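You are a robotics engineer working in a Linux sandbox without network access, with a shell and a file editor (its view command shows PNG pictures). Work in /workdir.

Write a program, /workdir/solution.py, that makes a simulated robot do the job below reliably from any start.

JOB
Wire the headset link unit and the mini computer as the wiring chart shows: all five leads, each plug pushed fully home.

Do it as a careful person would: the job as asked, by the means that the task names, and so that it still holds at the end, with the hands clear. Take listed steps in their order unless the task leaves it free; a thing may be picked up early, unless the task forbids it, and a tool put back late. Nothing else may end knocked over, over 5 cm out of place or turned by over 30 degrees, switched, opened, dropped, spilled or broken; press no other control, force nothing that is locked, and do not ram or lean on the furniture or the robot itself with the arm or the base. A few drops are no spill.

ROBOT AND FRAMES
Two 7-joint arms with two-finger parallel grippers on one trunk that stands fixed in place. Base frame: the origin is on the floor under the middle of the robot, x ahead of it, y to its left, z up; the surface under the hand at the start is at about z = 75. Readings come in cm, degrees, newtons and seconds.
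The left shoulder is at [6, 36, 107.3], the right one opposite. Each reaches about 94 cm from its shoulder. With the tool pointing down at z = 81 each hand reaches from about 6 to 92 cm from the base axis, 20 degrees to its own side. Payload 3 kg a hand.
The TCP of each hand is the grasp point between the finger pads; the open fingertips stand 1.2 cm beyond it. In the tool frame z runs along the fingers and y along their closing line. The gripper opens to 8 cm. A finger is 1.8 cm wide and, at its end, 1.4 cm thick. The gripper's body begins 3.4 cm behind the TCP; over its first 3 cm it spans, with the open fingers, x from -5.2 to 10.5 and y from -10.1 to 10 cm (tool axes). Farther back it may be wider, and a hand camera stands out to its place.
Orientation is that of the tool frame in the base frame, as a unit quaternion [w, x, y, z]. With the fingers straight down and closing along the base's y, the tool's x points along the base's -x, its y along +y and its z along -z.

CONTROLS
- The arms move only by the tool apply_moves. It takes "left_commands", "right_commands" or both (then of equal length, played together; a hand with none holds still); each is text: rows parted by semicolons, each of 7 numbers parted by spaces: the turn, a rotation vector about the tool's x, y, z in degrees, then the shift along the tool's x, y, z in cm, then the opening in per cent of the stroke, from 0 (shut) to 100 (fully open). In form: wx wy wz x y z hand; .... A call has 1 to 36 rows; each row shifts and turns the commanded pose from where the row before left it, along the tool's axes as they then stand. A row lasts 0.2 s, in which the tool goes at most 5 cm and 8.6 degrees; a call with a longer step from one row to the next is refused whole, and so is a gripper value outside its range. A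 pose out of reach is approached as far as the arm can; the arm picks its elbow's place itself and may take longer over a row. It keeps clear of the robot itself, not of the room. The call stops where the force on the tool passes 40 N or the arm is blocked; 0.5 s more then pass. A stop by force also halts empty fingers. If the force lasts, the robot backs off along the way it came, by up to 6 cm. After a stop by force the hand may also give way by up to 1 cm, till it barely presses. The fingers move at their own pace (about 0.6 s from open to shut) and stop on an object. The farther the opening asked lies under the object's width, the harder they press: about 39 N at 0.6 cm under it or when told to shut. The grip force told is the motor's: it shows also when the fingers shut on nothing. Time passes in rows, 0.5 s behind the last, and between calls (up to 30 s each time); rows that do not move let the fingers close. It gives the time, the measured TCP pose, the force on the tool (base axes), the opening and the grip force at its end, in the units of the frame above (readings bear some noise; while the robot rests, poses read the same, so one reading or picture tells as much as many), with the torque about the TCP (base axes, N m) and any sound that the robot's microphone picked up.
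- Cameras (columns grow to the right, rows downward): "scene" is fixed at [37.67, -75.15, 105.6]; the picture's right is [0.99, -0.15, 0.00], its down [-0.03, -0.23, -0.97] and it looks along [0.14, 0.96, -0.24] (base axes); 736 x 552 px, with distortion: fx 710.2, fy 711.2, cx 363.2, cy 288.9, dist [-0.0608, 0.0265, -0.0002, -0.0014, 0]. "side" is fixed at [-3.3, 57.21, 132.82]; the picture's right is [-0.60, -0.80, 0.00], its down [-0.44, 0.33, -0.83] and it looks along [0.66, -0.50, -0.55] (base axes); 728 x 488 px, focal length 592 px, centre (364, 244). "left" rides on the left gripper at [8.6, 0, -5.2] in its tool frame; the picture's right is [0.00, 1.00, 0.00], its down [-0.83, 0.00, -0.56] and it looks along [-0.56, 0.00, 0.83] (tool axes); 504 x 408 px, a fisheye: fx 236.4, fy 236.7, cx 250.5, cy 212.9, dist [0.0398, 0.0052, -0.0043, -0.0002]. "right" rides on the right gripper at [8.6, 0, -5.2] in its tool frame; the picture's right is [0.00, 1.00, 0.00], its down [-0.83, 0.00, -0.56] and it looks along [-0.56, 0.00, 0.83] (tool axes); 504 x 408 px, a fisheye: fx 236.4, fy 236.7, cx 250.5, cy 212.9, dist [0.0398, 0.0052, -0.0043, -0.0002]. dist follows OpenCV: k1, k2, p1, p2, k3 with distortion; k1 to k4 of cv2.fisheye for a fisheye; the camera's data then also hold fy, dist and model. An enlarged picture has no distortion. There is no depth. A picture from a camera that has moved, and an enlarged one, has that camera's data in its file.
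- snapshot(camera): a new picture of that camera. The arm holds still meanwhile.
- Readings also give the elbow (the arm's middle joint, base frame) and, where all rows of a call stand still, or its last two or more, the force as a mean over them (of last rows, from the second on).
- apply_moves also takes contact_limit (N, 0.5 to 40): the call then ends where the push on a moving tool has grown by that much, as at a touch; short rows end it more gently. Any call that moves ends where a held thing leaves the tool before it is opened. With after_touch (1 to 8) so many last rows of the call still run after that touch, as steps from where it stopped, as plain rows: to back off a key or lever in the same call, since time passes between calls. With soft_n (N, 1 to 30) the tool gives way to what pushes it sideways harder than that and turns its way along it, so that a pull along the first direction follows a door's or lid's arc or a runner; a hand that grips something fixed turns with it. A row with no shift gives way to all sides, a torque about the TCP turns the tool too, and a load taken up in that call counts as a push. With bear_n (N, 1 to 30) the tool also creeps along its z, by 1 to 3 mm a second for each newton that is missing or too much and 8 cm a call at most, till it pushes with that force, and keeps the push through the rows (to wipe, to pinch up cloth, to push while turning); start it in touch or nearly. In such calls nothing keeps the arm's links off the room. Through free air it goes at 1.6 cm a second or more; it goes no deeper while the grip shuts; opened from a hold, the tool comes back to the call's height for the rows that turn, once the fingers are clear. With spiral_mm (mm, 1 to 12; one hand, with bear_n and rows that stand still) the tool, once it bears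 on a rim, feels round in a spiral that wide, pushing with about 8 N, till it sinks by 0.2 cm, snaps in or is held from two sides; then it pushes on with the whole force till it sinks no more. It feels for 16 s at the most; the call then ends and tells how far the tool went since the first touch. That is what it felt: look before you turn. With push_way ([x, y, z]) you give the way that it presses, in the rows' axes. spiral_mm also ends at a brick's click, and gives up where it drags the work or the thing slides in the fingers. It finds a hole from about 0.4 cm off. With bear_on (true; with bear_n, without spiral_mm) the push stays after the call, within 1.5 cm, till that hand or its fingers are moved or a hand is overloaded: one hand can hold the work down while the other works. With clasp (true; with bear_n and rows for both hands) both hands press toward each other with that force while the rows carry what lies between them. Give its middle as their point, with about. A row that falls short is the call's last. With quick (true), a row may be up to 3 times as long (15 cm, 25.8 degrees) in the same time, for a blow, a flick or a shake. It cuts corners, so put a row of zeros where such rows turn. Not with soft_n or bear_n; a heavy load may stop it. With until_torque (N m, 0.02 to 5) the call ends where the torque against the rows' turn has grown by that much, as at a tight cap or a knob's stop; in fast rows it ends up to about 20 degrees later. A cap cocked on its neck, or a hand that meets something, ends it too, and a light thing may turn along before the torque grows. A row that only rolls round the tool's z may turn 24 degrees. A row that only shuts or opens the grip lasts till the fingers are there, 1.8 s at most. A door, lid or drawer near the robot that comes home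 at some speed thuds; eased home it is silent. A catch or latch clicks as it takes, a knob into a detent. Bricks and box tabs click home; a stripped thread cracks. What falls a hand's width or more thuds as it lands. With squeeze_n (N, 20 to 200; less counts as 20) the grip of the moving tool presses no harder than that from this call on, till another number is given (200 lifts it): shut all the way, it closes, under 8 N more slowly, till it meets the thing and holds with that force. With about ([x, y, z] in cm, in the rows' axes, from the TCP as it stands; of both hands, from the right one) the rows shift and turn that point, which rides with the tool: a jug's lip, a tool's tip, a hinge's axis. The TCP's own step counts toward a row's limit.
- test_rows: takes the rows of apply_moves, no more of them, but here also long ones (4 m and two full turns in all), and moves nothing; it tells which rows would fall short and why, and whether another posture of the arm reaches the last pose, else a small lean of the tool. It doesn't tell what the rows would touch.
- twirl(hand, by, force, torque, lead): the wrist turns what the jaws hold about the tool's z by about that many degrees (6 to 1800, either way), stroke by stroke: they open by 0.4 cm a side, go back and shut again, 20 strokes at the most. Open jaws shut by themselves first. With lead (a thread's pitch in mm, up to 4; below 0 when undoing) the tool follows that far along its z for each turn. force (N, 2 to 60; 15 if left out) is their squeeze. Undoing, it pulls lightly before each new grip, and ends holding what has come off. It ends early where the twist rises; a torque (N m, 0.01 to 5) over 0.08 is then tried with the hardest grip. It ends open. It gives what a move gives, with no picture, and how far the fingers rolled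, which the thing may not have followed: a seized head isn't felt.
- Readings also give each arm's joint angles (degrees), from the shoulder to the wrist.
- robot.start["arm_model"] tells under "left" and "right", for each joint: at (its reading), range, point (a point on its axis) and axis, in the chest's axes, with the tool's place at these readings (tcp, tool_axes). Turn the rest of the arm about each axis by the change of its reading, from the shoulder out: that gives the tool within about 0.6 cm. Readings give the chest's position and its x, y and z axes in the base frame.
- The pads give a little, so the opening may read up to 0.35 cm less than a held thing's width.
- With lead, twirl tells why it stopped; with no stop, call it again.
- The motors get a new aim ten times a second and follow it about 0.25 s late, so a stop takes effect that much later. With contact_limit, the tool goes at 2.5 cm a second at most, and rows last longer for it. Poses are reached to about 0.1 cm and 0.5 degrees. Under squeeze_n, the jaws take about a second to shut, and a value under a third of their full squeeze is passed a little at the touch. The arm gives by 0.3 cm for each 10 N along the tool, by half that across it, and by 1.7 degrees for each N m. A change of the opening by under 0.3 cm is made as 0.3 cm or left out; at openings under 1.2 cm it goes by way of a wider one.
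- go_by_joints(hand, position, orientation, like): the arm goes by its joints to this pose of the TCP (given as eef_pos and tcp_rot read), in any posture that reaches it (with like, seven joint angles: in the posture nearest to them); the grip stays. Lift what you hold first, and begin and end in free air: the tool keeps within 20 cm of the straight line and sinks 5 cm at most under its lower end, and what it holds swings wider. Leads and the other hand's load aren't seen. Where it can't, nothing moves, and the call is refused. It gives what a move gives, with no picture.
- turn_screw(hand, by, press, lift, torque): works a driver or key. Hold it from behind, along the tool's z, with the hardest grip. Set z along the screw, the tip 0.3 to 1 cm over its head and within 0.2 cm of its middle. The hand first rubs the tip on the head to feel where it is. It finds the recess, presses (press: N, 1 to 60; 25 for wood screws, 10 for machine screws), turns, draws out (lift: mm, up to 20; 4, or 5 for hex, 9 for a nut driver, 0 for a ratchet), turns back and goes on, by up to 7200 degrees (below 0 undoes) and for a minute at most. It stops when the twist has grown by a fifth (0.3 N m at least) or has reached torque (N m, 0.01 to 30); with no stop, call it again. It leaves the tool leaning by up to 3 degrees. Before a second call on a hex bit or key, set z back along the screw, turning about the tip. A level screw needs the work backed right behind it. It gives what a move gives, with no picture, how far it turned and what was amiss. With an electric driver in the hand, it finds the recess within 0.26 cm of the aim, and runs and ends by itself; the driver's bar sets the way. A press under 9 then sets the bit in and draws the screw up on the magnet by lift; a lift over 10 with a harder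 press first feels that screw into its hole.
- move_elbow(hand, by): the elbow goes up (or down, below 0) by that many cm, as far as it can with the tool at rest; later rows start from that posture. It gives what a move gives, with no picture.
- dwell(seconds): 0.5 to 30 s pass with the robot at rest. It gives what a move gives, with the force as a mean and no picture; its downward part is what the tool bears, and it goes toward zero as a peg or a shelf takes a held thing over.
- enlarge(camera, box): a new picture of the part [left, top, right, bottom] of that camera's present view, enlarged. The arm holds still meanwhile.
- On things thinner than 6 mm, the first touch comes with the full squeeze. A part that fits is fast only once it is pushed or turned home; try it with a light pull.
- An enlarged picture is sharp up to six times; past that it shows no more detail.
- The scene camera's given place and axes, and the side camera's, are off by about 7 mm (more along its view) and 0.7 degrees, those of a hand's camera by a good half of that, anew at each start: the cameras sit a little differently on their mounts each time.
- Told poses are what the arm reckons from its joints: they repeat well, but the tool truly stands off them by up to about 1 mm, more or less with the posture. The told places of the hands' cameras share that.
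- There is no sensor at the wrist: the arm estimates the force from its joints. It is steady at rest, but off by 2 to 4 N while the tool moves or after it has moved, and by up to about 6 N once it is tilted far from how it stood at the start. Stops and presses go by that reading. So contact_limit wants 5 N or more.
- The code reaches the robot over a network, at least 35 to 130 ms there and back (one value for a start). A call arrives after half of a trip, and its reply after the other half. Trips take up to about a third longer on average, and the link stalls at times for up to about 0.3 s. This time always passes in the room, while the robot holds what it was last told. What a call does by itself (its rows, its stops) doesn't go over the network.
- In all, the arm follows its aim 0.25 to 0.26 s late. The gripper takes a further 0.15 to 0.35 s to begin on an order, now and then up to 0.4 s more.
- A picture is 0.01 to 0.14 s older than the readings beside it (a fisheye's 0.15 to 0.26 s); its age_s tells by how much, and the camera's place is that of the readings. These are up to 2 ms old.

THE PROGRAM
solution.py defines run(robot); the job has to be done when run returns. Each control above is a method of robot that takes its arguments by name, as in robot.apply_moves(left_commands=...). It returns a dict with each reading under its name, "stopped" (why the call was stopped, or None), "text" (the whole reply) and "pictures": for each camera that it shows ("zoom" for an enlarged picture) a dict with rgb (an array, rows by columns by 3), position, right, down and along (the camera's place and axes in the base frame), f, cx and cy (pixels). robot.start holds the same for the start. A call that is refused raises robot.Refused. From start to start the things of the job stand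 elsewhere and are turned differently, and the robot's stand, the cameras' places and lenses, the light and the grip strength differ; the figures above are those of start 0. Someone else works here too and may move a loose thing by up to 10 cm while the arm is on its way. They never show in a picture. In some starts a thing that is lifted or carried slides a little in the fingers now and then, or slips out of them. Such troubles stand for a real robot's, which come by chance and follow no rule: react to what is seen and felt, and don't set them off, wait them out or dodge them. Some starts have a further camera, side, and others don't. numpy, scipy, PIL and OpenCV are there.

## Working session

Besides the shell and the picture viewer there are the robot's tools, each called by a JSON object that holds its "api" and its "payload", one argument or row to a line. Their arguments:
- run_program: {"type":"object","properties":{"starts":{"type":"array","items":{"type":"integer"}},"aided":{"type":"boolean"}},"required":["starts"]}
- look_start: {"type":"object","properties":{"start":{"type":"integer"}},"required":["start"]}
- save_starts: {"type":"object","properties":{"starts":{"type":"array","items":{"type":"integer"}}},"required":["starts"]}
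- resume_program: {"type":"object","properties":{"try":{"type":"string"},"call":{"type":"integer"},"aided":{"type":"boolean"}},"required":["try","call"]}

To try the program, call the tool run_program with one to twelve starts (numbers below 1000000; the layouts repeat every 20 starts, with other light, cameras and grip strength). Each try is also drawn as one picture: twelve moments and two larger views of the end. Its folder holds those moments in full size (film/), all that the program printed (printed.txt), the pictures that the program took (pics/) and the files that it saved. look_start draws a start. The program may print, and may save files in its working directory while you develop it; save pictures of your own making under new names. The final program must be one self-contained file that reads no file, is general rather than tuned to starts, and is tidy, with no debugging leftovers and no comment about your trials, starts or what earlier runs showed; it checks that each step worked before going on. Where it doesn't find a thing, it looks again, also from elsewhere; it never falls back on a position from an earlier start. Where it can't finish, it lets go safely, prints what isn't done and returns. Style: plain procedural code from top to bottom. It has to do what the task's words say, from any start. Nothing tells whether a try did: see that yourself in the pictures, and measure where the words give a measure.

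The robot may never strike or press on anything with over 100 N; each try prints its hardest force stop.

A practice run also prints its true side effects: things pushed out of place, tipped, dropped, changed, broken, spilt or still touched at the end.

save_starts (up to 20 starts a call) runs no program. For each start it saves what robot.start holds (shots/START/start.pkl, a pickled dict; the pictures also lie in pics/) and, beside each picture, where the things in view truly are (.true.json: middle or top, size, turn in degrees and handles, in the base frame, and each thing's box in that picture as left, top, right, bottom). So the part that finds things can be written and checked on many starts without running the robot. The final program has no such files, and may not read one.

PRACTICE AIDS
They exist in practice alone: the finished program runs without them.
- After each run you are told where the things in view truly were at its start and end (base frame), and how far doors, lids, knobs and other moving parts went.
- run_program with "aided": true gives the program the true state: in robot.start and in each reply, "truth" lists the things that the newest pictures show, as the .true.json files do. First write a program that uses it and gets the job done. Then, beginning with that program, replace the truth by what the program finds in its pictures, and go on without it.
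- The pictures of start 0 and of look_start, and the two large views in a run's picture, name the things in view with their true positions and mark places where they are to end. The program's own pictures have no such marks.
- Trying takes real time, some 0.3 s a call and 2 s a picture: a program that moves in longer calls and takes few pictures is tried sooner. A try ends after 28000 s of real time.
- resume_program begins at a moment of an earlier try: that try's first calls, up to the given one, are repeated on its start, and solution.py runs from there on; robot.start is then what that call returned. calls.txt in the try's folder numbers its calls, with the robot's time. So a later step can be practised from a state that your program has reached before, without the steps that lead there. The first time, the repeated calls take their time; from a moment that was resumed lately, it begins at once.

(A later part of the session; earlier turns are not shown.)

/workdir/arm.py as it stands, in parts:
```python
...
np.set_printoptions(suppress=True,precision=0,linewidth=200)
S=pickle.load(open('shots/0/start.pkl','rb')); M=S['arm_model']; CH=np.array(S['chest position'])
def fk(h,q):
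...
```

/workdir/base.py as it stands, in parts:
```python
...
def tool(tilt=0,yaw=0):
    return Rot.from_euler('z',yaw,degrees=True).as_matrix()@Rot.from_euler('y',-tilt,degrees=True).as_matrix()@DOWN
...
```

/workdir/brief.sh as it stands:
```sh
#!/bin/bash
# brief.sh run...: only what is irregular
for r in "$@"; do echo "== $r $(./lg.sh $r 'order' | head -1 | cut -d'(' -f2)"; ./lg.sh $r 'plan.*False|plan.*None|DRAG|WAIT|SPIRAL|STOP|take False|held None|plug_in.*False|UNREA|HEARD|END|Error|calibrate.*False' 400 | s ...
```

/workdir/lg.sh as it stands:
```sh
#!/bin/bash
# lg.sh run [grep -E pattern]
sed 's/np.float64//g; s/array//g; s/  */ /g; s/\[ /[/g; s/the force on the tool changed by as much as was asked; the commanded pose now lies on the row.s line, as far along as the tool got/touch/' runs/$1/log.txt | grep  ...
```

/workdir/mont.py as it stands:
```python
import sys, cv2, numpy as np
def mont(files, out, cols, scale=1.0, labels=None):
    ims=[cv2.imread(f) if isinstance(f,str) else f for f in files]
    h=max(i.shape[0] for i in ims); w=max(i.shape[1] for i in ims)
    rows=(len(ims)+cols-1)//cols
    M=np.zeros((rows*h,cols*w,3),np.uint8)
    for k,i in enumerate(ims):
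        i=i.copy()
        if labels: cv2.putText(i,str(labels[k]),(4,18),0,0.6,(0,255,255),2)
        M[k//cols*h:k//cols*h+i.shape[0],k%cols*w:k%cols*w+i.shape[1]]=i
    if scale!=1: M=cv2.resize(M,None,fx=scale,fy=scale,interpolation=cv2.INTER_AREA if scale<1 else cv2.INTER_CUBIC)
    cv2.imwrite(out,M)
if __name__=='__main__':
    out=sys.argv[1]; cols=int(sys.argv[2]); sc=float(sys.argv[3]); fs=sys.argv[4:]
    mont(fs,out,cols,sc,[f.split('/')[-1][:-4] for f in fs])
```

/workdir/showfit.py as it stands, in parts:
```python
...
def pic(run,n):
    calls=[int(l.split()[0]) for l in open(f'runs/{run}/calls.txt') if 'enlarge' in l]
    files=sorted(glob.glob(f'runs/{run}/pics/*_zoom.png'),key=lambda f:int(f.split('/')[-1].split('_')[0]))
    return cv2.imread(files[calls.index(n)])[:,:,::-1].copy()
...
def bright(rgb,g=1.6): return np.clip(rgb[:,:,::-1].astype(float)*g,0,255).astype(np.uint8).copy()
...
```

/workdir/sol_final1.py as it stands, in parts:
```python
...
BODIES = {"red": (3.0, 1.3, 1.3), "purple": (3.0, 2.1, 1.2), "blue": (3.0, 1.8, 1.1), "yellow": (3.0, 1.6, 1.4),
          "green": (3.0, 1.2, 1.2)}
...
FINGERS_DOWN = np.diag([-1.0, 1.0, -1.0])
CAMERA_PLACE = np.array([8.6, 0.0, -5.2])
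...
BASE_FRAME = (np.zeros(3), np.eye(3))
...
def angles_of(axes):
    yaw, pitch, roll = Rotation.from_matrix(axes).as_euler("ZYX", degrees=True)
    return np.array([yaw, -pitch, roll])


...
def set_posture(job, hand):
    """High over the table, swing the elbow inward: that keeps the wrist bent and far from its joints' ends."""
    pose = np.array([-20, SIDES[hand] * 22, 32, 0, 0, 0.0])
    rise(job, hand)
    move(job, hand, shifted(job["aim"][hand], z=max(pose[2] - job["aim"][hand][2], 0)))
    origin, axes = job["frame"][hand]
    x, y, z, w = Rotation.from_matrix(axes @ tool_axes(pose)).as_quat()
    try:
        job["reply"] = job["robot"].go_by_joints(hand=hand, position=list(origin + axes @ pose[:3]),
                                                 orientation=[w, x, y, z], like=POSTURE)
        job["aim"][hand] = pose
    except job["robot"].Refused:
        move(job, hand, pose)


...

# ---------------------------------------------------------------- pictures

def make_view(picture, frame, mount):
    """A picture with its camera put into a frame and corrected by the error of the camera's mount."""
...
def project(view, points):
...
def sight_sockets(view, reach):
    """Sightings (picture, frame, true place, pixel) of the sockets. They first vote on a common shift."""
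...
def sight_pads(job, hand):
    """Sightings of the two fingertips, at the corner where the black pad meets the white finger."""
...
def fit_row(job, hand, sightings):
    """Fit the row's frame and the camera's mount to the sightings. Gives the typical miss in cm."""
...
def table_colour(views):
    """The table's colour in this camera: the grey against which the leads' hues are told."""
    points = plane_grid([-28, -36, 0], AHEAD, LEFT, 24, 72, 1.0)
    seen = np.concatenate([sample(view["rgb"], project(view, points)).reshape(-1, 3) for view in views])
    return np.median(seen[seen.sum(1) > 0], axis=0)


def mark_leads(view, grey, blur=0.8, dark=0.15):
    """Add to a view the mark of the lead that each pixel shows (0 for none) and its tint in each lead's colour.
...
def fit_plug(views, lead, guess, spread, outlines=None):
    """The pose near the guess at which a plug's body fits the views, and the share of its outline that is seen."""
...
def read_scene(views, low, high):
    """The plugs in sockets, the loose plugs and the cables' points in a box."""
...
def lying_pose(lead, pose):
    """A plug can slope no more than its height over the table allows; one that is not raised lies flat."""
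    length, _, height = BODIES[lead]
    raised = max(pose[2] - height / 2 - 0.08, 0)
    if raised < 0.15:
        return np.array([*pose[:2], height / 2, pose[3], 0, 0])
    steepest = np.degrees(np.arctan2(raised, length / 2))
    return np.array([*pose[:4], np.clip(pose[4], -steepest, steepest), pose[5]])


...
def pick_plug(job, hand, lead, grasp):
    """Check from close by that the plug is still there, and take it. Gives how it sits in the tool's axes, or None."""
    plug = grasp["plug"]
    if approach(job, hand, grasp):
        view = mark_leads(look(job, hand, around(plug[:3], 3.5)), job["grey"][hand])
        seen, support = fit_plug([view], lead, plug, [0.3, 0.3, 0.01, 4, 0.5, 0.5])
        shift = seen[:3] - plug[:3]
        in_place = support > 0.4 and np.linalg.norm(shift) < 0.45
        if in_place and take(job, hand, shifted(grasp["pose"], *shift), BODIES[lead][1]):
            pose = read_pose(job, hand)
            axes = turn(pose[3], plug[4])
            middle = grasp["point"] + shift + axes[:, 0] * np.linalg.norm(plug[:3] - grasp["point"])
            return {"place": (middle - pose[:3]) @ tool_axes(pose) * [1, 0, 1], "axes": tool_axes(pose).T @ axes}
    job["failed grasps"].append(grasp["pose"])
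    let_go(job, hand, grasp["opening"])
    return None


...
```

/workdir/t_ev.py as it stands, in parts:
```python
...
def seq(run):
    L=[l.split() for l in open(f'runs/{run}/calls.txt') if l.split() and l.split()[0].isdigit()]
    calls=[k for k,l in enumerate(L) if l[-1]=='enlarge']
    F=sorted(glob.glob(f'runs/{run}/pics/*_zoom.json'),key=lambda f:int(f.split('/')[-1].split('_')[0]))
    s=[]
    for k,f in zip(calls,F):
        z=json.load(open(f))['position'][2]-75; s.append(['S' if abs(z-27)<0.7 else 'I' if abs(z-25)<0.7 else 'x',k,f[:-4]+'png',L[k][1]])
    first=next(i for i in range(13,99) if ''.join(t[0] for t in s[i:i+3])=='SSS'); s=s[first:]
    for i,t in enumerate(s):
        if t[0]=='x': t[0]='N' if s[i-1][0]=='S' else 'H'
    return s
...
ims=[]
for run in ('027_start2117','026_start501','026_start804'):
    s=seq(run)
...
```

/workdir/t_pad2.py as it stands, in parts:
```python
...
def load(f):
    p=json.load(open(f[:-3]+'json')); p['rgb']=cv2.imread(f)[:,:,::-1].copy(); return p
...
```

```bash
cd /workdir && cp sol_final1.py solution.py; ./lg.sh 028_start2117 'calibrate|near' 120; ./lg.sh 028_start2117 'state red|plan supply|plan link POWER' 170; W=150 ./brief.sh 028_start2117 028_start804 028_start501 | grep -v 'plan \|WAIT'; for r in 804 501; do ./lg.sh 028_start$r near 100 | tail -4; done
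```

```text
 23.3 #24 calibrate left True [61.56 0.58 75.04] [0.12 -0.13 -1.62 -0.08 0.16 -0.29]
 52.5 #50 calibrate right True [61.46 0.49 74.99] [-0.02 -0.4 0.15 0.05 0.07 -0.37]
 72.6 #66 near [-0.07 -0.09 -0. -0.5 -0.35 0.02] support 0.96
 112.5 #94 near [-0.17 -0.03 -0.01 0.09 -0.63 0.02] support 0.92
 159.4 #127 near [-0.06 -0.07 -0. 0.37 -0.26 0.01] support 0.92
 199.4 #154 near [-0.14 -0.25 -0. 0.26 0.37 -0.27] support 0.92
 247.8 #188 near [-0.07 -0.08 -0. 0.37 -0.23 0.04] support 1.00
 286.4 #216 near [-0. -0.08 -0. -0.29 -0.21 -0. ] support 1.00
 335.9 #252 near [0.06 -0.02 0. 0.22 -0.09 -0.01] support 1.00
 376.4 #281 near [0.05 0.04 0. 0.05 -0.01 0. ] support 1.00
 424.2 #316 near [0.03 -0.03 -0. -0.95 -0.19 -0.01] support 0.96
 470.4 #348 near [0.13 -0.1 -0. -0.92 -0.43 0.1 ] support 0.71
 244.1 #185 state red in [] [-8.1 30.5 0.8 -12.4 -3.5 7.5] [-9.5 24.4 0.7 -13.7 -1.1 -2.8] todo ['link POWER', 'supply OUT']
 244.1 #186 plan link POWER (([-10.3, 24.6, 1.6, -13.7, 18. , 0. ]), (2.9), (1.2), True)
 282.4 #213 state red in [-0.03] [-7.7 30.3 0.9 15.8 -0.9 3.5] todo ['supply OUT']
 282.4 #214 plan supply OUT (([-8.4, 30.1, 1.6, 15.8, 18. , 0. ]), (2.9), (1.2), True)
 322.2 #242 state red in [0.23 -0.03] todo []
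== 028_start2117 'blue', 'purple', 'red', 'yellow', 'green') 1
 538.6 #399 END real 569
== 028_start804 'blue', 'purple', 'red', 'yellow', 'green') 20
 204.9 #160 DRAG purple behind 11.5 score 2.7 -17. 14.8 -39.2 -1.3 -2.7 0.  from -7.2 9.5 -24.7 to -8.4 6.8 -24.7
 304.9 #227 held None
 304.9 #227 held None
 304.9 #227 held None
 304.9 #227 plug_in supply OUT False
 571.7 #415 DRAG green behind 4.5 score 3.3 -20.4 -15.1 25.3 -3. -7.4 -20.  from -16.1 -14.1 7.9 to -19. -23. -12.1
 683.1 #484 END real 724
  unreachable x12
== 028_start501 'purple', 'red', 'blue', 'yellow', 'green') 29
 289.6 #230 DRAG blue behind 8.5 score 1.8 -14.4 4.8 16.3 3. 0.4 45.  from -6.2 6.3 7.  to -6.6 12.1 52. 
 460.0 #351 STOP right 'right hand OOR: row 5 row 5: joint 6 at its end ; short by 0.4 cm and 0.0 degrees' -23.91 -17.65 5.59 2.38 28.96 -0.15 goal -2
 460.0 #351 take False -2.08 0.03 3.96 2.82 1.2 65 25 -36 167 1 -33 32
 599.2 #445 END real 628
 441.5 #317 near [0.11 0.04 -0. 0.26 -0.22 0.02] support 0.96
 482.7 #347 near [0.07 0.01 -0. 1.05 -0.31 -0.01] support 0.96
 532.2 #385 near [0.11 -0.01 -0. -2.19 -0.26 -0.1 ] support 0.71
 611.0 #434 near [0.11 0.04 -0. 1.28 -0.13 0.02] support 0.96
 410.6 #314 near [0. 0.07 -0. 0.15 -0.32 -0. ] support 0.96
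 458.3 #350 near [0.07 0.05 -0. 0.55 -0.28 0.03] support 1.00
 489.1 #365 near [0.05 0.09 -0. -0.36 -0.31 -0.01] support 0.71
 531.1 #395 near [0.05 0.08 -0. -0.35 -0.04 0.09] support 1.00
```

```bash
cd /workdir && cat > t_rp.py <<'E'
from showfit import *
import core, json, sys
run='027_start2117'
F=sorted(glob.glob(f'runs/{run}/pics/*_zoom.json'),key=lambda f:int(f.split('/')[-1].split('_')[0]))
calls=[int(l.split()[0]) for l in open(f'runs/{run}/calls.txt') if 'enlarge' in l]
def P(i): return {**json.load(open(F[i])),'rgb':cv2.imread(F[i][:-4]+'png')[:,:,::-1].copy()}
st=pickle.load(open('shots/0/start.pkl','rb')); cam=make_view(st['pictures']['left'],BASE_FRAME,np.zeros(6))
w,x,y,z=st['left_tcp_rot']; CA=Rotation.from_quat([x,y,z,w]).as_matrix().T@cam['axes']
job={'frame':{'left':(np.array([61.5,0.5,75.]),np.eye(3))},'mount':{'left':np.zeros(6)},'aim':{'left':np.zeros(6)},'opening':{'left':5.0},'reply':{'left_grip_width':5.0}}
V=lambda i:make_view(P(i),job['frame']['left'],job['mount']['left'])
socks=[];pads=[]
for i in range(12):
    p=P(i); tool=np.array([p['right'],p['down'],p['along']]).T@CA.T; tcp=np.array(p['position'])-tool@CAMERA_PLACE
    if abs(angles_of(tool@FINGERS_DOWN)[1]+20)<2:
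        q=Rotation.from_matrix(tool).as_quat(); job['reply'].update(left_eef_pos=tcp,left_tcp_rot=[q[3],*q[:3]])
        core.look=lambda *a:V(i); pads=sight_pads(job,'left'); n='pads %d'%len(pads)
    elif abs(p['position'][2]-102)<0.7: break
    else: f=sight_sockets(V(i),0.5 if len(socks)>5 else 1.5); socks+=f; n=len(f)
    if socks: print(calls[i],n,'%.3f'%fit_row(job,'left',socks+pads),job['frame']['left'][0],job['mount']['left'])
grey=table_colour([V(k) for k in (i,i+1,i+2)])
for c in [c for c in calls if 175<c<262]:
    k=calls.index(c)
    if abs(P(k)['position'][2]-102)>0.7 and abs(P(k-1)['position'][2]-102)<0.7:
        S=read_scene([mark_leads(V(j),grey) for j in (k-3,k-2,k-1)],[-34,15,0.1],[-0.1,42,7]); v=mark_leads(V(k),grey)
        for pl in S['loose']['red']:
            lp=lying_pose('red',pl); r,s=fit_plug([v],'red',lp,[0.3,0.3,0.01,4,0.5,0.5]); print(c,pl,'lying z %.2f'%lp[2],'shift',(r-lp)[:4],'%.2f'%s)
E
python3 t_rp.py; sed -n 205,248p runs/027_start2117/calls.txt | awk '{printf "%s:%s:%s ",$1,$2,substr($4,1,5)}'
```

```text
10 1 0.000 [61.8   0.67 75.27] [-0. -0. -0.  0. -0.  0.]
13 2 0.003 [61.6   0.78 74.97] [ 0.22 -0.06 -1.1   0.01  0.24 -0.03]
16 3 0.004 [61.4   0.59 74.83] [ 0.22 -0.25 -1.67  0.29  0.02 -0.31]
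19 3 0.007 [61.54  0.65 75.14] [ 0.32  0.02 -1.63  0.08 -0.16 -0.28]
22 5 0.003 [61.54  0.65 75.12] [ 0.26  0.02 -1.66  0.12 -0.04 -0.26]
24 pads 2 0.009 [61.53  0.65 74.7 ] [ 0.23 -0.12 -1.38  0.7   0.04 -0.2 ]
187 [ -8.35  30.45   0.77 -12.82  -3.11   7.43] lying z 0.65 shift [0. 0. 0. 0.] 0.00
187 [ -9.77  24.39   0.74 -13.16   0.77  -4.32] lying z 0.65 shift [ 0.18 -0.06 -0.   -0.17] 1.00
215 [-7.99 30.22  0.88 16.24 -0.6   3.86] lying z 0.65 shift [ 0.27 -0.08 -0.   -0.51] 0.96
226 [-7.98 30.21  0.97 15.58  1.68  4.5 ] lying z 0.97 shift [-0.25 -0.21 -0.   -0.  ] 1.00
239 [-7.96 30.21  0.83 15.99 -2.1   3.72] lying z 0.65 shift [ 0.19 -0.07 -0.   -0.46] 1.00
250 [-7.91 30.22  0.75 15.65 -0.28  3.63] lying z 0.65 shift [ 0.17 -0.08 -0.   -1.74] 0.96
205:271.6:apply 206:279.2:apply 207:280.9:apply 208:281.0:enlar 209:282.8:apply 210:282.9:enlar 211:284.7:apply 212:284.8:enlar 213:286.0:test_ 214:289.0:apply 215:289.1:enlar 216:290.1:apply 217:296.6:apply 218:298.8:apply 219:298.9:enlar 220:300.9:apply 221:301.0:enlar 222:303.1:apply 223:303.2:enlar 224:304.8:test_ 225:307.9:apply 226:307.9:enlar 227:309.0:apply 228:315.4:apply 229:316.6:apply 230:318.1:go_by 231:320.1:apply 232:320.1:enlar 233:321.9:apply 234:322.0:enlar 235:323.8:apply 236:323.9:enlar 237:325.1:test_ 238:328.4:apply 239:328.4:enlar 240:329.5:apply 241:336.1:apply 242:338.5:apply 243:338.6:enlar 244:340.3:apply 245:340.4:enlar 246:342.2:apply 247:342.3:enlar 248:343.5:test_ 
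```

```bash
cd /workdir && cat > t_rp2.py <<'E'
from showfit import *
import core, json, sys
st=pickle.load(open('shots/0/start.pkl','rb')); cam=make_view(st['pictures']['left'],BASE_FRAME,np.zeros(6))
w,x,y,z=st['left_tcp_rot']; CA=Rotation.from_quat([x,y,z,w]).as_matrix().T@cam['axes']
ims=[]
for run in ('027_start2117','028_start2117'):
    F=sorted(glob.glob(f'runs/{run}/pics/*_zoom.json'),key=lambda f:int(f.split('/')[-1].split('_')[0]))
    def P(i): return {**json.load(open(F[i])),'rgb':cv2.imread(F[i][:-4]+'png')[:,:,::-1].copy()}
    job={'frame':{'left':(np.array([61.5,0.5,75.]),np.eye(3))},'mount':{'left':np.zeros(6)},'aim':{'left':np.zeros(6)},'opening':{'left':5.0},'reply':{'left_grip_width':5.0}}
    V=lambda i:make_view(P(i),job['frame']['left'],job['mount']['left'])
    socks=[];pads=[]
    for i in range(12):
        p=P(i); A=np.array([p['right'],p['down'],p['along']]).T; tool=A@CA.T; tcp=np.array(p['position'])-tool@CAMERA_PLACE
        if abs(angles_of(tool@FINGERS_DOWN)[1]+20)<6:
            print('angles',angles_of(tool@FINGERS_DOWN),'tcp',tcp,{k:v for k,v in p.items() if k in('f','cx','cy')})
            q=Rotation.from_matrix(tool).as_quat(); job['reply'].update(left_eef_pos=tcp,left_tcp_rot=[q[3],*q[:3]])
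            core.look=lambda *a:V(i); pads=sight_pads(job,'left'); n='pads %d'%len(pads); im=bright(p['rgb'],1.5)
            for _,_,c,px in pads: cv2.circle(im,tuple(px.astype(int)),3,(0,0,255),-1); cv2.circle(im,tuple(project(V(i),c).astype(int)),3,(0,255,0),-1)
            ims.append(im[::-1,::-1].copy())
        elif abs(p['position'][2]-102)<0.7: break
        else: f=sight_sockets(V(i),0.5 if len(socks)>5 else 1.5); socks+=f; n=len(f)
        if socks: print(n,'%.3f'%fit_row(job,'left',socks+pads),job['frame']['left'][0],job['mount']['left'])
cv2.imwrite('v/a.png',np.hstack(ims))
E
python3 t_rp2.py; cat start0/pics/000_left.json | tr -d ' \n' | cut -c1-400
```

```text
1 0.000 [61.8   0.67 75.27] [-0. -0. -0.  0. -0.  0.]
2 0.003 [61.6   0.78 74.97] [ 0.22 -0.06 -1.1   0.01  0.24 -0.03]
3 0.004 [61.4   0.59 74.83] [ 0.22 -0.25 -1.67  0.29  0.02 -0.31]
3 0.007 [61.54  0.65 75.14] [ 0.32  0.02 -1.63  0.08 -0.16 -0.28]
5 0.003 [61.54  0.65 75.12] [ 0.26  0.02 -1.66  0.12 -0.04 -0.26]
angles [  0.13 -20.09  -0.07] tcp [47.61  6.63 94.51] {'f': 369.7, 'cx': 263.7, 'cy': 70.0}
pads 2 0.009 [61.53  0.65 74.7 ] [ 0.23 -0.12 -1.38  0.7   0.04 -0.2 ]
1 0.000 [61.8   0.65 75.27] [-0. -0. -0.  0. -0.  0.]
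2 0.003 [61.59  0.78 74.99] [ 0.24 -0.06 -1.13  0.01  0.25 -0.04]
3 0.004 [61.41  0.59 74.81] [ 0.23 -0.26 -1.64  0.27  0.03 -0.3 ]
3 0.006 [61.58  0.63 75.09] [ 0.3  -0.02 -1.57  0.09 -0.15 -0.3 ]
5 0.005 [61.58  0.63 75.06] [ 0.24 -0.03 -1.6   0.11  0.   -0.3 ]
angles [  0.21 -20.23   0.1 ] tcp [47.63  6.61 94.46] {'f': 367.7, 'cx': 265.0, 'cy': 71.4}
pads 2 0.010 [61.57  0.63 74.71] [ 0.2  -0.12 -1.36  0.68  0.09 -0.24]
{"position":[47.0,35.12,110.16],"right":[0.0006,1.0,0.0003],"down":[0.8264,-0.0007,0.563],"along":[0.563,-0.0,-0.8264],"f":236.4,"cx":250.5,"cy":212.9,"fy":236.7,"dist":[0.0398,0.0052,-0.0043,-0.0002],"model":"fisheye","age_s":0.217}
```

View /workdir/v/a.png

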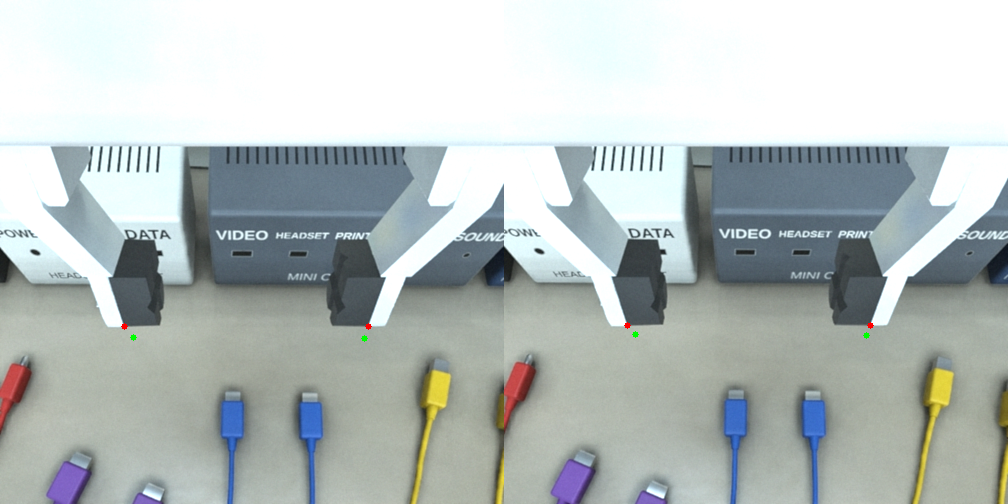

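```bash
cd /workdir && sed -i "s/^grey=table_colour/job['frame']['left']=(np.array([61.56,0.58,75.04]),job['frame']['left'][1]); job['mount']['left']=np.array([0.12,-0.13,-1.62,-0.08,0.16,-0.29])\ngrey=table_colour/" t_rp.py && python3 t_rp.py | tail -4; cat > t_ns.py <<'E'
import glob,re,pickle,numpy as np
from core import *
np.set_printoptions(suppress=True,linewidth=200,precision=2)
R=[]
for run in sorted(glob.glob('runs/01[67]_*')+glob.glob('runs/02[1238]_*')):
    for l in open(run+'/log.txt'):
        m=re.match(r'\s*\S+ #(\d+)\s+near',l)
        if m:
            F=pickle.load(open(f'{run}/fit{int(m[1]):03d}.pkl','rb')); g=F['guess']; r,s=F['fit']
            if g[2]>3.5: continue
            fw=F['view']['axes'][:2,2]; fw=fw/np.linalg.norm(fw); d=(r-g)[:2]
            R.append((g[2]-BODIES[F['lead']][2]/2,d@fw,fw[0]*d[1]-fw[1]*d[0],s,run[5:]+':'+m[1]))
A=np.array([r[:4] for r in R]); flat=A[:,0]<0.01
for name,a in (('flat',A[flat]),('raised',A[~flat])): print(name,len(a),'mean',a.mean(0),'std',a.std(0),'>0.3',(np.hypot(a[:,1],a[:,2])>0.3).sum(),'>0.45',(np.hypot(a[:,1],a[:,2])>0.45).sum())
for r in R:
    if np.hypot(r[1],r[2])>0.33 or r[3]<0.45: print(np.array(r[:4]),r[4])
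E
python3 t_ns.py
```

```text
215 [-7.76 30.24  0.91 16.42  0.46  3.93] lying z 0.91 shift [-0.46 -0.2  -0.    0.27] 1.00
226 [-7.75 30.22  1.   15.38  0.65  4.5 ] lying z 1.00 shift [-0.53 -0.23 -0.01  0.55] 1.00
239 [-7.73 30.22  0.87 16.28 -1.05  3.56] lying z 0.65 shift [-0.17 -0.11 -0.   -0.7 ] 1.00
250 [-7.69 30.23  0.81 15.85 -0.49  3.67] lying z 0.65 shift [-0.17 -0.09 -0.   -1.92] 0.96
flat 585 mean [0.   0.03 0.02 0.96] std [0.   0.08 0.05 0.04] >0.3 1 >0.45 0
raised 7 mean [ 0.27 -0.14 -0.03  0.93] std [0.02 0.11 0.05 0.08] >0.3 1 >0.45 0
[0.   0.41 0.   0.71] 022_start304:348
```

```bash
cd /workdir && sed -i 's/    if raised < 0.15:/    if raised < 0.3:/' src/50_grasp.py && sed -i 's/np.linalg.norm(shift) < 0.45/np.linalg.norm(shift) < 0.6/' src/60_work.py && ./mk.sh && diff sol_final1.py solution.py; python3 t_rp.py | tail -4; cp -r src src_final2; cp solution.py sol_final2.py; md5sum solution.py
```

```text
761c761
<     if raised < 0.15:
---
>     if raised < 0.3:
955c955
<         in_place = support > 0.4 and np.linalg.norm(shift) < 0.45
---
>         in_place = support > 0.4 and np.linalg.norm(shift) < 0.6
215 [-7.76 30.24  0.91 16.42  0.46  3.93] lying z 0.65 shift [-0.03 -0.12 -0.   -0.54] 0.96
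226 [-7.75 30.22  1.   15.38  0.65  4.5 ] lying z 0.65 shift [-0.07 -0.12 -0.    0.37] 0.96
239 [-7.73 30.22  0.87 16.28 -1.05  3.56] lying z 0.65 shift [-0.17 -0.11 -0.   -0.7 ] 1.00
250 [-7.69 30.23  0.81 15.85 -0.49  3.67] lying z 0.65 shift [-0.17 -0.09 -0.   -1.92] 0.96
54680b3db90a88cdd4a70f97d9b357ee  solution.py
```

{"api": "run_program", "payload": {
  "starts": [3001,3104,3205,3307,3410,3513,3615,3716,3817,3919]
}}

```text
start 3001: the program ran to its end; ended at 616 s after 456 calls; force stops 0; side effects: none; picture: runs/029_start3001/film.png
truly, at the start (base frame, cm): red lead middle [49.7, 19.6, 75.3]; red plug middle [59.0, 25.8, 75.6], turned -73.0 degrees; red plug middle [60.9, 19.9, 75.6], turned -73.0 degrees; purple lead middle [44.5, 9.9, 75.3]; purple plug middle [54.7, 14.6, 75.6], turned -81.0 degrees; purple plug middle [55.6, 8.5, 75.6], turned -81.0 degrees; blue lead middle [50.9, -7.9, 75.3]; blue plug middle [58.7, 0.2, 75.5], turned -60.0 degrees; blue plug middle [61.8, -5.1, 75.5], turned -60.0 degrees; yellow lead middle [53.0, -19.5, 75.3]; yellow plug middle [60.4, -11.5, 75.7], turned -60.0 degrees; yellow plug middle [63.5, -16.9, 75.7], turned -60.0 degrees; green lead middle [35.4, -19.3, 75.1]; green plug middle [46.3, -15.9, 75.6], turned -89.0 degrees; green plug middle [46.5, -22.1, 75.6], turned -89.0 degrees; wiring chart middle [86.6, -2.1, 92.8], turned -95.0 degrees
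truly, at the end (base frame, cm): red lead middle [54.4, 22.0, 77.2]; red plug middle [65.0, 26.5, 79.2], turned -90.0 degrees; red plug middle [65.0, 17.6, 79.2], turned -90.0 degrees; purple lead middle [54.5, 7.4, 77.3]; purple plug middle [64.9, 13.0, 79.2], turned -90.0 degrees; purple plug middle [64.9, 1.5, 79.2], turned -90.0 degrees; blue lead middle [54.6, 2.6, 77.2]; blue plug middle [64.9, 8.4, 79.2], turned -90.0 degrees; blue plug middle [64.9, -2.9, 79.2], turned -90.0 degrees; yellow lead middle [55.0, -17.3, 77.0]; yellow plug middle [65.1, -11.7, 79.2], turned -90.0 degrees; yellow plug middle [65.2, -23.0, 79.2], turned -90.0 degrees; green lead middle [55.4, -25.9, 77.4]; green plug middle [65.2, -16.1, 79.2], turned -90.0 degrees; green plug middle [65.2, -35.8, 79.2], turned -90.0 degrees; sorter panel middle [61.0, -52.6, 81.1], turned 0.0 degrees
All five leads are plugged home.

start 3104: the program ran to its end; ended at 606 s after 452 calls; force stops 0; side effects: none; picture: runs/029_start3104/film.png
truly, at the start (base frame, cm): red lead middle [28.8, 31.2, 75.2]; red plug middle [39.4, 35.1, 75.6], turned -86.0 degrees; red plug middle [39.8, 28.9, 75.6], turned -86.0 degrees; purple lead middle [34.1, 21.8, 75.4]; purple plug middle [45.7, 23.9, 75.6], turned -87.0 degrees; purple plug middle [44.1, 19.1, 75.6], turned -86.0 degrees; blue lead middle [37.0, 14.1, 75.3]; blue plug middle [48.0, 11.7, 75.5], turned -114.0 degrees; blue plug middle [45.0, 6.4, 75.5], turned -120.0 degrees; yellow lead middle [38.5, -13.8, 75.3]; yellow plug middle [47.5, -6.8, 75.7], turned -68.0 degrees; yellow plug middle [49.8, -12.6, 75.7], turned -68.0 degrees; green lead middle [27.0, -15.4, 75.2]; green plug middle [38.4, -13.6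, 75.7], turned -94.0 degrees; green plug middle [37.5, -19.5, 75.6], turned -96.0 degrees; wiring chart middle [76.1, 4.9, 92.8], turned -82.0 degrees
truly, at the end (base frame, cm): red lead middle [44.4, 32.2, 77.2]; red plug middle [55.0, 36.5, 79.2], turned -90.0 degrees; red plug middle [55.0, 27.6, 79.2], turned -90.0 degrees; purple lead middle [44.6, 17.4, 77.2]; purple plug middle [54.9, 23.0, 79.2], turned -90.0 degrees; purple plug middle [54.9, 11.5, 79.2], turned -90.0 degrees; blue lead middle [44.5, 12.7, 77.3]; blue plug middle [54.9, 18.4, 79.2], turned -90.0 degrees; blue plug middle [54.9, 7.1, 79.2], turned -90.0 degrees; yellow lead middle [44.6, -7.4, 77.1]; yellow plug middle [55.1, -1.7, 79.2], turned -90.0 degrees; yellow plug middle [55.1, -13.0, 79.2], turned -90.0 degrees; green lead middle [45.5, -16.2, 77.5]; green plug middle [55.2, -6.1, 79.2], turned -90.0 degrees; green plug middle [55.2, -25.8, 79.2], turned -90.0 degrees; sorter panel middle [51.0, -42.6, 81.1], turned 0.0 degrees
All five leads are plugged home.

start 3205: the program ran to its end; ended at 1665 s after 1026 calls; force stops 0; side effects: none; picture: runs/029_start3205/film.png
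truly, at the start (base frame, cm): red lead middle [28.6, 19.4, 75.2]; red plug middle [35.3, 28.4, 75.6], turned -53.0 degrees; red plug middle [39.0, 23.5, 75.6], turned -53.0 degrees; purple lead middle [38.9, 14.3, 75.4]; purple plug middle [49.0, 19.2, 75.6], turned -77.0 degrees; purple plug middle [50.0, 13.7, 75.6], turned -79.0 degrees; blue lead middle [39.7, 7.5, 75.4]; blue plug middle [50.9, 6.4, 75.5], turned -111.0 degrees; blue plug middle [48.5, 0.6, 75.5], turned -112.0 degrees; yellow lead middle [32.9, -3.2, 75.3]; yellow plug middle [44.2, -5.2, 75.7], turned -116.0 degrees; yellow plug middle [41.5, -10.7, 75.7], turned -116.0 degrees; green lead middle [33.5, -30.2, 75.3]; green plug middle [41.5, -21.9, 75.6], turned -60.0 degrees; green plug middle [44.6, -27.3, 75.6], turned -60.0 degrees; wiring chart middle [77.0, 10.9, 92.8], turned -98.0 degrees
truly, at the end (base frame, cm): red lead middle [44.4, 27.1, 77.3]; red plug middle [55.0, 31.5, 79.2], turned -90.0 degrees; red plug middle [54.9, 22.6, 79.3], turned -90.0 degrees; purple lead middle [46.2, 12.6, 79.0]; purple plug middle [54.9, 18.0, 79.2], turned -90.0 degrees; purple plug middle [54.9, 6.5, 79.2], turned -90.0 degrees; blue lead middle [44.0, 6.4, 78.2]; blue plug middle [40.7, -2.5, 76.7], turned 101.0 degrees; blue plug middle [54.9, 2.2, 79.2], turned -92.0 degrees; yellow lead middle [44.6, -12.3, 77.1]; yellow plug middle [55.2, -6.7, 79.2], turned -90.0 degrees; yellow plug middle [55.2, -18.0, 79.2], turned -90.0 degrees; green lead middle [45.4, -20.9, 77.5]; green plug middle [55.2, -11.1, 79.2], turned -90.0 degrees; green plug middle [55.2, -30.8, 79.2], turned -90.0 degrees; sorter panel middle [51.0, -47.6, 81.1], turned 0.0 degrees
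Not done: blue lead to link DATA

start 3307: the program ran to its end; ended at 727 s after 499 calls; force stops 0; side effects: none; picture: runs/029_start3307/film.png
truly, at the start (base frame, cm): red lead middle [43.3, 21.6, 75.3]; red plug middle [52.7, 27.8, 75.6], turned -72.0 degrees; red plug middle [54.6, 21.9, 75.6], turned -72.0 degrees; purple lead middle [39.6, 2.5, 75.2]; purple plug middle [50.7, 4.1, 75.6], turned -98.0 degrees; purple plug middle [49.9, -2.1, 75.6], turned -98.0 degrees; blue lead middle [48.5, -1.6, 75.3]; blue plug middle [58.1, 4.8, 75.5], turned -80.0 degrees; blue plug middle [59.2, -1.3, 75.5], turned -80.0 degrees; yellow lead middle [50.3, -18.3, 75.3]; yellow plug middle [58.7, -10.6, 75.7], turned -64.0 degrees; yellow plug middle [61.5, -16.1, 75.7], turned -65.0 degrees; green lead middle [46.3, -26.6, 75.4]; green plug middle [57.5, -25.8, 75.6], turned -97.0 degrees; green plug middle [57.0, -28.0, 75.6], turned -86.0 degrees; sorter panel middle [61.0, -52.6, 81.1], turned 0.0 degrees
truly, at the end (base frame, cm): red lead middle [54.4, 22.0, 77.2]; red plug middle [65.0, 26.5, 79.2], turned -90.0 degrees; red plug middle [65.0, 17.6, 79.2], turned -90.0 degrees; purple lead middle [54.6, 7.2, 77.2]; purple plug middle [64.9, 13.0, 79.2], turned -90.0 degrees; purple plug middle [64.9, 1.5, 79.2], turned -90.0 degrees; blue lead middle [54.7, 1.6, 77.3]; blue plug middle [64.9, 8.4, 79.2], turned -90.0 degrees; blue plug middle [64.9, -2.9, 79.2], turned -90.0 degrees; yellow lead middle [54.6, -17.3, 77.1]; yellow plug middle [65.2, -11.7, 79.2], turned -90.0 degrees; yellow plug middle [65.2, -23.0, 79.2], turned -90.0 degrees; green lead middle [55.4, -25.9, 77.5]; green plug middle [65.2, -16.1,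 79.2], turned -90.0 degrees; green plug middle [65.2, -35.8, 79.2], turned -90.0 degrees; sorter panel middle [61.0, -52.6, 81.1], turned 0.0 degrees
All five leads are plugged home.

start 3410: the program ran to its end; ended at 650 s after 464 calls; force stops 0; side effects: none; picture: runs/029_start3410/film.png
truly, at the start (base frame, cm): red lead middle [39.4, 39.8, 75.3]; red plug middle [50.7, 39.6, 75.6], turned -107.0 degrees; red plug middle [48.9, 33.6, 75.6], turned -107.0 degrees; purple lead middle [44.9, 18.2, 75.3]; purple plug middle [54.7, 23.8, 75.6], turned -76.0 degrees; purple plug middle [56.1, 17.7, 75.6], turned -74.0 degrees; blue lead middle [38.5, 12.1, 75.4]; blue plug middle [49.8, 10.9, 75.6], turned -112.0 degrees; blue plug middle [47.0, 4.9, 75.5], turned -114.0 degrees; yellow lead middle [45.5, 0.3, 75.3]; yellow plug middle [56.9, -1.1, 75.7], turned -113.0 degrees; yellow plug middle [54.4, -6.8, 75.7], turned -113.0 degrees; green lead middle [30.6, -16.1, 75.1]; green plug middle [41.1, -11.5, 75.6], turned -82.0 degrees; green plug middle [41.9, -17.6, 75.6], turned -82.0 degrees; sorter panel middle [56.0, -42.7, 81.1], turned 0.0 degrees
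truly, at the end (base frame, cm): red lead middle [49.4, 32.0, 77.2]; red plug middle [60.0, 36.5, 79.2], turned -90.0 degrees; red plug middle [60.0, 27.6, 79.2], turned -90.0 degrees; purple lead middle [49.6, 17.3, 77.1]; purple plug middle [59.9, 23.0, 79.2], turned -90.0 degrees; purple plug middle [59.9, 11.5, 79.1], turned -90.0 degrees; blue lead middle [49.6, 12.5, 77.2]; blue plug middle [59.9, 18.4, 79.2], turned -90.0 degrees; blue plug middle [59.9, 7.1, 79.2], turned -90.0 degrees; yellow lead middle [49.6, -7.2, 77.1]; yellow plug middle [60.1, -1.7, 79.2], turned -90.0 degrees; yellow plug middle [60.1, -13.0, 79.2], turned -90.0 degrees; green lead middle [50.4, -15.9, 77.4]; green plug middle [60.2, -6.1, 79.2], turned -90.0 degrees; green plug middle [60.2, -25.8, 79.2], turned -90.0 degrees; sorter panel middle [56.0, -42.7, 81.1], turned 0.0 degrees
All five leads are plugged home.

start 3513: the program ran to its end; ended at 681 s after 496 calls; force stops 0; side effects: none; picture: runs/029_start3513/film.png
truly, at the start (base frame, cm): red lead middle [41.5, 39.7, 75.2]; red plug middle [52.4, 36.9, 75.6], turned -120.0 degrees; red plug middle [49.2, 31.5, 75.6], turned -120.0 degrees; purple lead middle [44.8, 15.6, 75.2]; purple plug middle [55.3, 19.7, 75.6], turned -85.0 degrees; purple plug middle [55.7, 13.6, 75.6], turned -88.0 degrees; blue lead middle [52.0, 15.0, 75.5]; blue plug middle [64.0, 15.1, 75.5], turned -103.0 degrees; blue plug middle [60.8, 9.2, 75.5], turned -102.0 degrees; yellow lead middle [51.4, 4.3, 75.3]; yellow plug middle [62.7, 2.8, 75.7], turned -113.0 degrees; yellow plug middle [60.2, -2.9, 75.7], turned -113.0 degrees; green lead middle [42.8, -15.5, 75.2]; green plug middle [53.1, -10.4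, 75.6], turned -79.0 degrees; green plug middle [54.3, -16.5, 75.6], turned -79.0 degrees; sorter panel middle [66.0, -37.6, 81.1], turned 0.0 degrees
truly, at the end (base frame, cm): red lead middle [59.4, 37.1, 77.2]; red plug middle [70.0, 41.5, 79.2], turned -90.0 degrees; red plug middle [70.0, 32.6, 79.2], turned -90.0 degrees; purple lead middle [59.5, 22.2, 77.1]; purple plug middle [69.9, 28.0, 79.1], turned -90.0 degrees; purple plug middle [69.9, 16.5, 79.2], turned -90.0 degrees; blue lead middle [59.6, 17.8, 77.1]; blue plug middle [69.9, 23.4, 79.1], turned -90.0 degrees; blue plug middle [69.9, 12.1, 79.2], turned -90.0 degrees; yellow lead middle [59.6, -2.3, 77.1]; yellow plug middle [70.1, 3.3, 79.2], turned -90.0 degrees; yellow plug middle [70.2, -8.0, 79.2], turned -90.0 degrees; green lead middle [60.3, -10.9, 77.5]; green plug middle [70.2, -1.1, 79.2], turned -90.0 degrees; green plug middle [70.2, -20.8, 79.2], turned -90.0 degrees; sorter panel middle [66.0, -37.6, 81.1], turned 0.0 degrees
All five leads are plugged home.

start 3615: the program ran to its end; ended at 700 s after 497 calls; force stops 0; side effects: none; picture: runs/029_start3615/film.png
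truly, at the start (base frame, cm): red lead middle [38.1, 19.6, 75.3]; red plug middle [45.2, 28.3, 75.6], turned -56.0 degrees; red plug middle [48.7, 23.3, 75.6], turned -55.0 degrees; purple lead middle [33.9, 13.8, 75.4]; purple plug middle [45.1, 15.4, 75.6], turned -99.0 degrees; purple plug middle [44.0, 9.3, 75.6], turned -94.0 degrees; blue lead middle [39.6, -6.9, 75.3]; blue plug middle [49.0, -0.8, 75.5], turned -73.0 degrees; blue plug middle [50.8, -6.7, 75.5], turned -74.0 degrees; yellow lead middle [30.3, -13.5, 75.6]; yellow plug middle [38.4, -5.8, 75.7], turned -63.0 degrees; yellow plug middle [41.6, -11.0, 75.7], turned -65.0 degrees; green lead middle [27.9, -18.8, 75.2]; green plug middle [39.3, -21.5, 75.6], turned -118.0 degrees; green plug middle [35.8, -26.8, 75.6], turned -119.0 degrees; sorter panel middle [51.0, -47.6, 81.1], turned 0.0 degrees
truly, at the end (base frame, cm): red lead middle [44.4, 27.1, 77.3]; red plug middle [54.9, 31.5, 79.2], turned -90.0 degrees; red plug middle [55.0, 22.6, 79.2], turned -90.0 degrees; purple lead middle [44.6, 12.3, 77.2]; purple plug middle [54.9, 18.0, 79.2], turned -90.0 degrees; purple plug middle [54.9, 6.5, 79.2], turned -90.0 degrees; blue lead middle [44.7, 6.3, 77.3]; blue plug middle [54.9, 13.4, 79.2], turned -90.0 degrees; blue plug middle [54.9, 2.1, 79.2], turned -89.0 degrees; yellow lead middle [44.6, -12.0, 77.1]; yellow plug middle [55.1, -6.7, 79.2], turned -90.0 degrees; yellow plug middle [55.2, -18.0, 79.2], turned -90.0 degrees; green lead middle [45.4, -20.9, 77.5]; green plug middle [55.2, -11.1, 79.2], turned -90.0 degrees; green plug middle [55.2, -30.8, 79.2], turned -90.0 degrees; sorter panel middle [51.0, -47.6, 81.1], turned 0.0 degrees
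All five leads are plugged home.

start 3716: the program ran to its end; ended at 581 s after 426 calls; force stops 0; side effects: none; picture: runs/029_start3716/film.png
truly, at the start (base frame, cm): red lead middle [39.2, 26.2, 75.3]; red plug middle [49.8, 22.6, 75.6], turned -125.0 degrees; red plug middle [46.3, 17.5, 75.6], turned -125.0 degrees; purple lead middle [43.8, 14.0, 75.3]; purple plug middle [54.6, 10.9, 75.6], turned -122.0 degrees; purple plug middle [51.2, 5.6, 75.6], turned -123.0 degrees; blue lead middle [47.6, 1.9, 75.2]; blue plug middle [59.1, 3.8, 75.5], turned -110.0 degrees; blue plug middle [57.0, -2.1, 75.5], turned -110.0 degrees; yellow lead middle [52.3, -11.8, 75.3]; yellow plug middle [63.0, -15.7, 75.7], turned -125.0 degrees; yellow plug middle [59.4, -20.7, 75.7], turned -125.0 degrees; green lead middle [42.0, -37.1, 75.3]; green plug middle [49.2, -28.3, 75.6], turned -55.0 degrees; green plug middle [52.8, -33.3, 75.6], turned -55.0 degrees; sorter panel middle [61.0, -52.6, 81.1], turned 0.0 degrees
truly, at the end (base frame, cm): red lead middle [54.4, 22.2, 77.2]; red plug middle [65.0, 26.5, 79.2], turned -90.0 degrees; red plug middle [65.0, 17.6, 79.2], turned -90.0 degrees; purple lead middle [54.5, 7.2, 77.2]; purple plug middle [64.9, 13.0, 79.2], turned -90.0 degrees; purple plug middle [64.9, 1.5, 79.2], turned -90.0 degrees; blue lead middle [55.0, 1.0, 77.2]; blue plug middle [64.9, 8.4, 79.2], turned -90.0 degrees; blue plug middle [64.9, -2.9, 79.2], turned -90.0 degrees; yellow lead middle [54.6, -17.3, 77.1]; yellow plug middle [65.1, -11.7, 79.2], turned -90.0 degrees; yellow plug middle [65.2, -23.0, 79.2], turned -90.0 degrees; green lead middle [55.4, -25.9, 77.5]; green plug middle [65.2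, -16.1, 79.2], turned -90.0 degrees; green plug middle [65.2, -35.8, 79.2], turned -90.0 degrees; sorter panel middle [61.0, -52.6, 81.1], turned 0.0 degrees
All five leads are plugged home.

start 3817: the program ran to its end; ended at 574 s after 405 calls; force stops 0; side effects: none; picture: runs/029_start3817/film.png
truly, at the start (base frame, cm): red lead middle [42.2, 30.3, 75.3]; red plug middle [53.4, 30.8, 75.6], turned -103.0 degrees; red plug middle [52.0, 24.8, 75.6], turned -103.0 degrees; purple lead middle [32.7, 20.8, 75.2]; purple plug middle [43.8, 19.6, 75.6], turned -112.0 degrees; purple plug middle [41.5, 13.8, 75.6], turned -112.0 degrees; blue lead middle [38.1, 4.2, 75.3]; blue plug middle [48.9, 7.2, 75.5], turned -91.0 degrees; blue plug middle [48.9, 1.0, 75.5], turned -91.0 degrees; yellow lead middle [40.2, -9.3, 75.3]; yellow plug middle [51.6, -9.3, 75.7], turned -106.0 degrees; yellow plug middle [50.0, -15.2, 75.7], turned -106.0 degrees; green lead middle [44.7, -22.8, 75.3]; green plug middle [56.1, -23.3, 75.6], turned -108.0 degrees; green plug middle [54.2, -29.2, 75.6], turned -108.0 degrees; sorter panel middle [56.0, -47.7, 81.1], turned 0.0 degrees
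truly, at the end (base frame, cm): red lead middle [49.4, 27.0, 77.2]; red plug middle [60.0, 31.5, 79.2], turned -90.0 degrees; red plug middle [60.0, 22.6, 79.2], turned -90.0 degrees; purple lead middle [49.5, 12.2, 77.3]; purple plug middle [59.9, 18.0, 79.2], turned -90.0 degrees; purple plug middle [59.9, 6.5, 79.2], turned -90.0 degrees; blue lead middle [49.6, 7.8, 77.2]; blue plug middle [59.9, 13.4, 79.2], turned -90.0 degrees; blue plug middle [59.9, 2.1, 79.2], turned -90.0 degrees; yellow lead middle [49.5, -12.4, 77.1]; yellow plug middle [60.1, -6.7, 79.2], turned -90.0 degrees; yellow plug middle [60.1, -18.0, 79.2], turned -90.0 degrees; green lead middle [50.4, -20.9, 77.5]; green plug middle [60.2, -11.1, 79.2], turned -90.0 degrees; green plug middle [60.2, -30.8, 79.2], turned -90.0 degrees; sorter panel middle [56.0, -47.7, 81.1], turned 0.0 degrees
All five leads are plugged home.

start 3919: the program ran to its end; ended at 591 s after 440 calls; force stops 0; side effects: none; picture: runs/029_start3919/film.png
truly, at the start (base frame, cm): red lead middle [41.7, 17.6, 75.3]; red plug middle [48.1, 26.4, 75.6], turned -52.0 degrees; red plug middle [52.6, 21.7, 75.7], turned -60.0 degrees; purple lead middle [43.5, 14.9, 75.5]; purple plug middle [54.6, 13.3, 75.6], turned -115.0 degrees; purple plug middle [52.0, 7.6, 75.6], turned -114.0 degrees; blue lead middle [50.3, -5.1, 75.3]; blue plug middle [58.8, 0.3, 75.5], turned -57.0 degrees; blue plug middle [62.1, -4.9, 75.5], turned -57.0 degrees; yellow lead middle [35.7, -14.3, 75.1]; yellow plug middle [45.9, -9.3, 75.7], turned -80.0 degrees; yellow plug middle [47.0, -15.4, 75.7], turned -80.0 degrees; green lead middle [46.8, -36.1, 75.3]; green plug middle [55.1, -28.1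, 75.6], turned -62.0 degrees; green plug middle [58.0, -33.6, 75.6], turned -62.0 degrees; sorter panel middle [61.0, -52.6, 81.1], turned 0.0 degrees
truly, at the end (base frame, cm): red lead middle [54.7, 20.3, 77.3]; red plug middle [64.9, 26.5, 79.2], turned -89.0 degrees; red plug middle [64.9, 17.6, 79.2], turned -89.0 degrees; purple lead middle [55.1, 9.9, 78.0]; purple plug middle [64.9, 13.0, 79.2], turned -90.0 degrees; purple plug middle [64.9, 1.5, 79.2], turned -90.0 degrees; blue lead middle [54.9, 4.8, 77.2]; blue plug middle [64.9, 8.4, 79.2], turned -90.0 degrees; blue plug middle [64.9, -2.9, 79.2], turned -90.0 degrees; yellow lead middle [54.6, -17.3, 77.1]; yellow plug middle [65.2, -11.7, 79.2], turned -90.0 degrees; yellow plug middle [65.2, -23.0, 79.2], turned -90.0 degrees; green lead middle [55.4, -25.9, 77.5]; green plug middle [65.2, -16.1, 79.2], turned -90.0 degrees; green plug middle [65.2, -35.8, 79.2], turned -90.0 degrees; sorter panel middle [61.0, -52.6, 81.1], turned 0.0 degrees
All five leads are plugged home.
```

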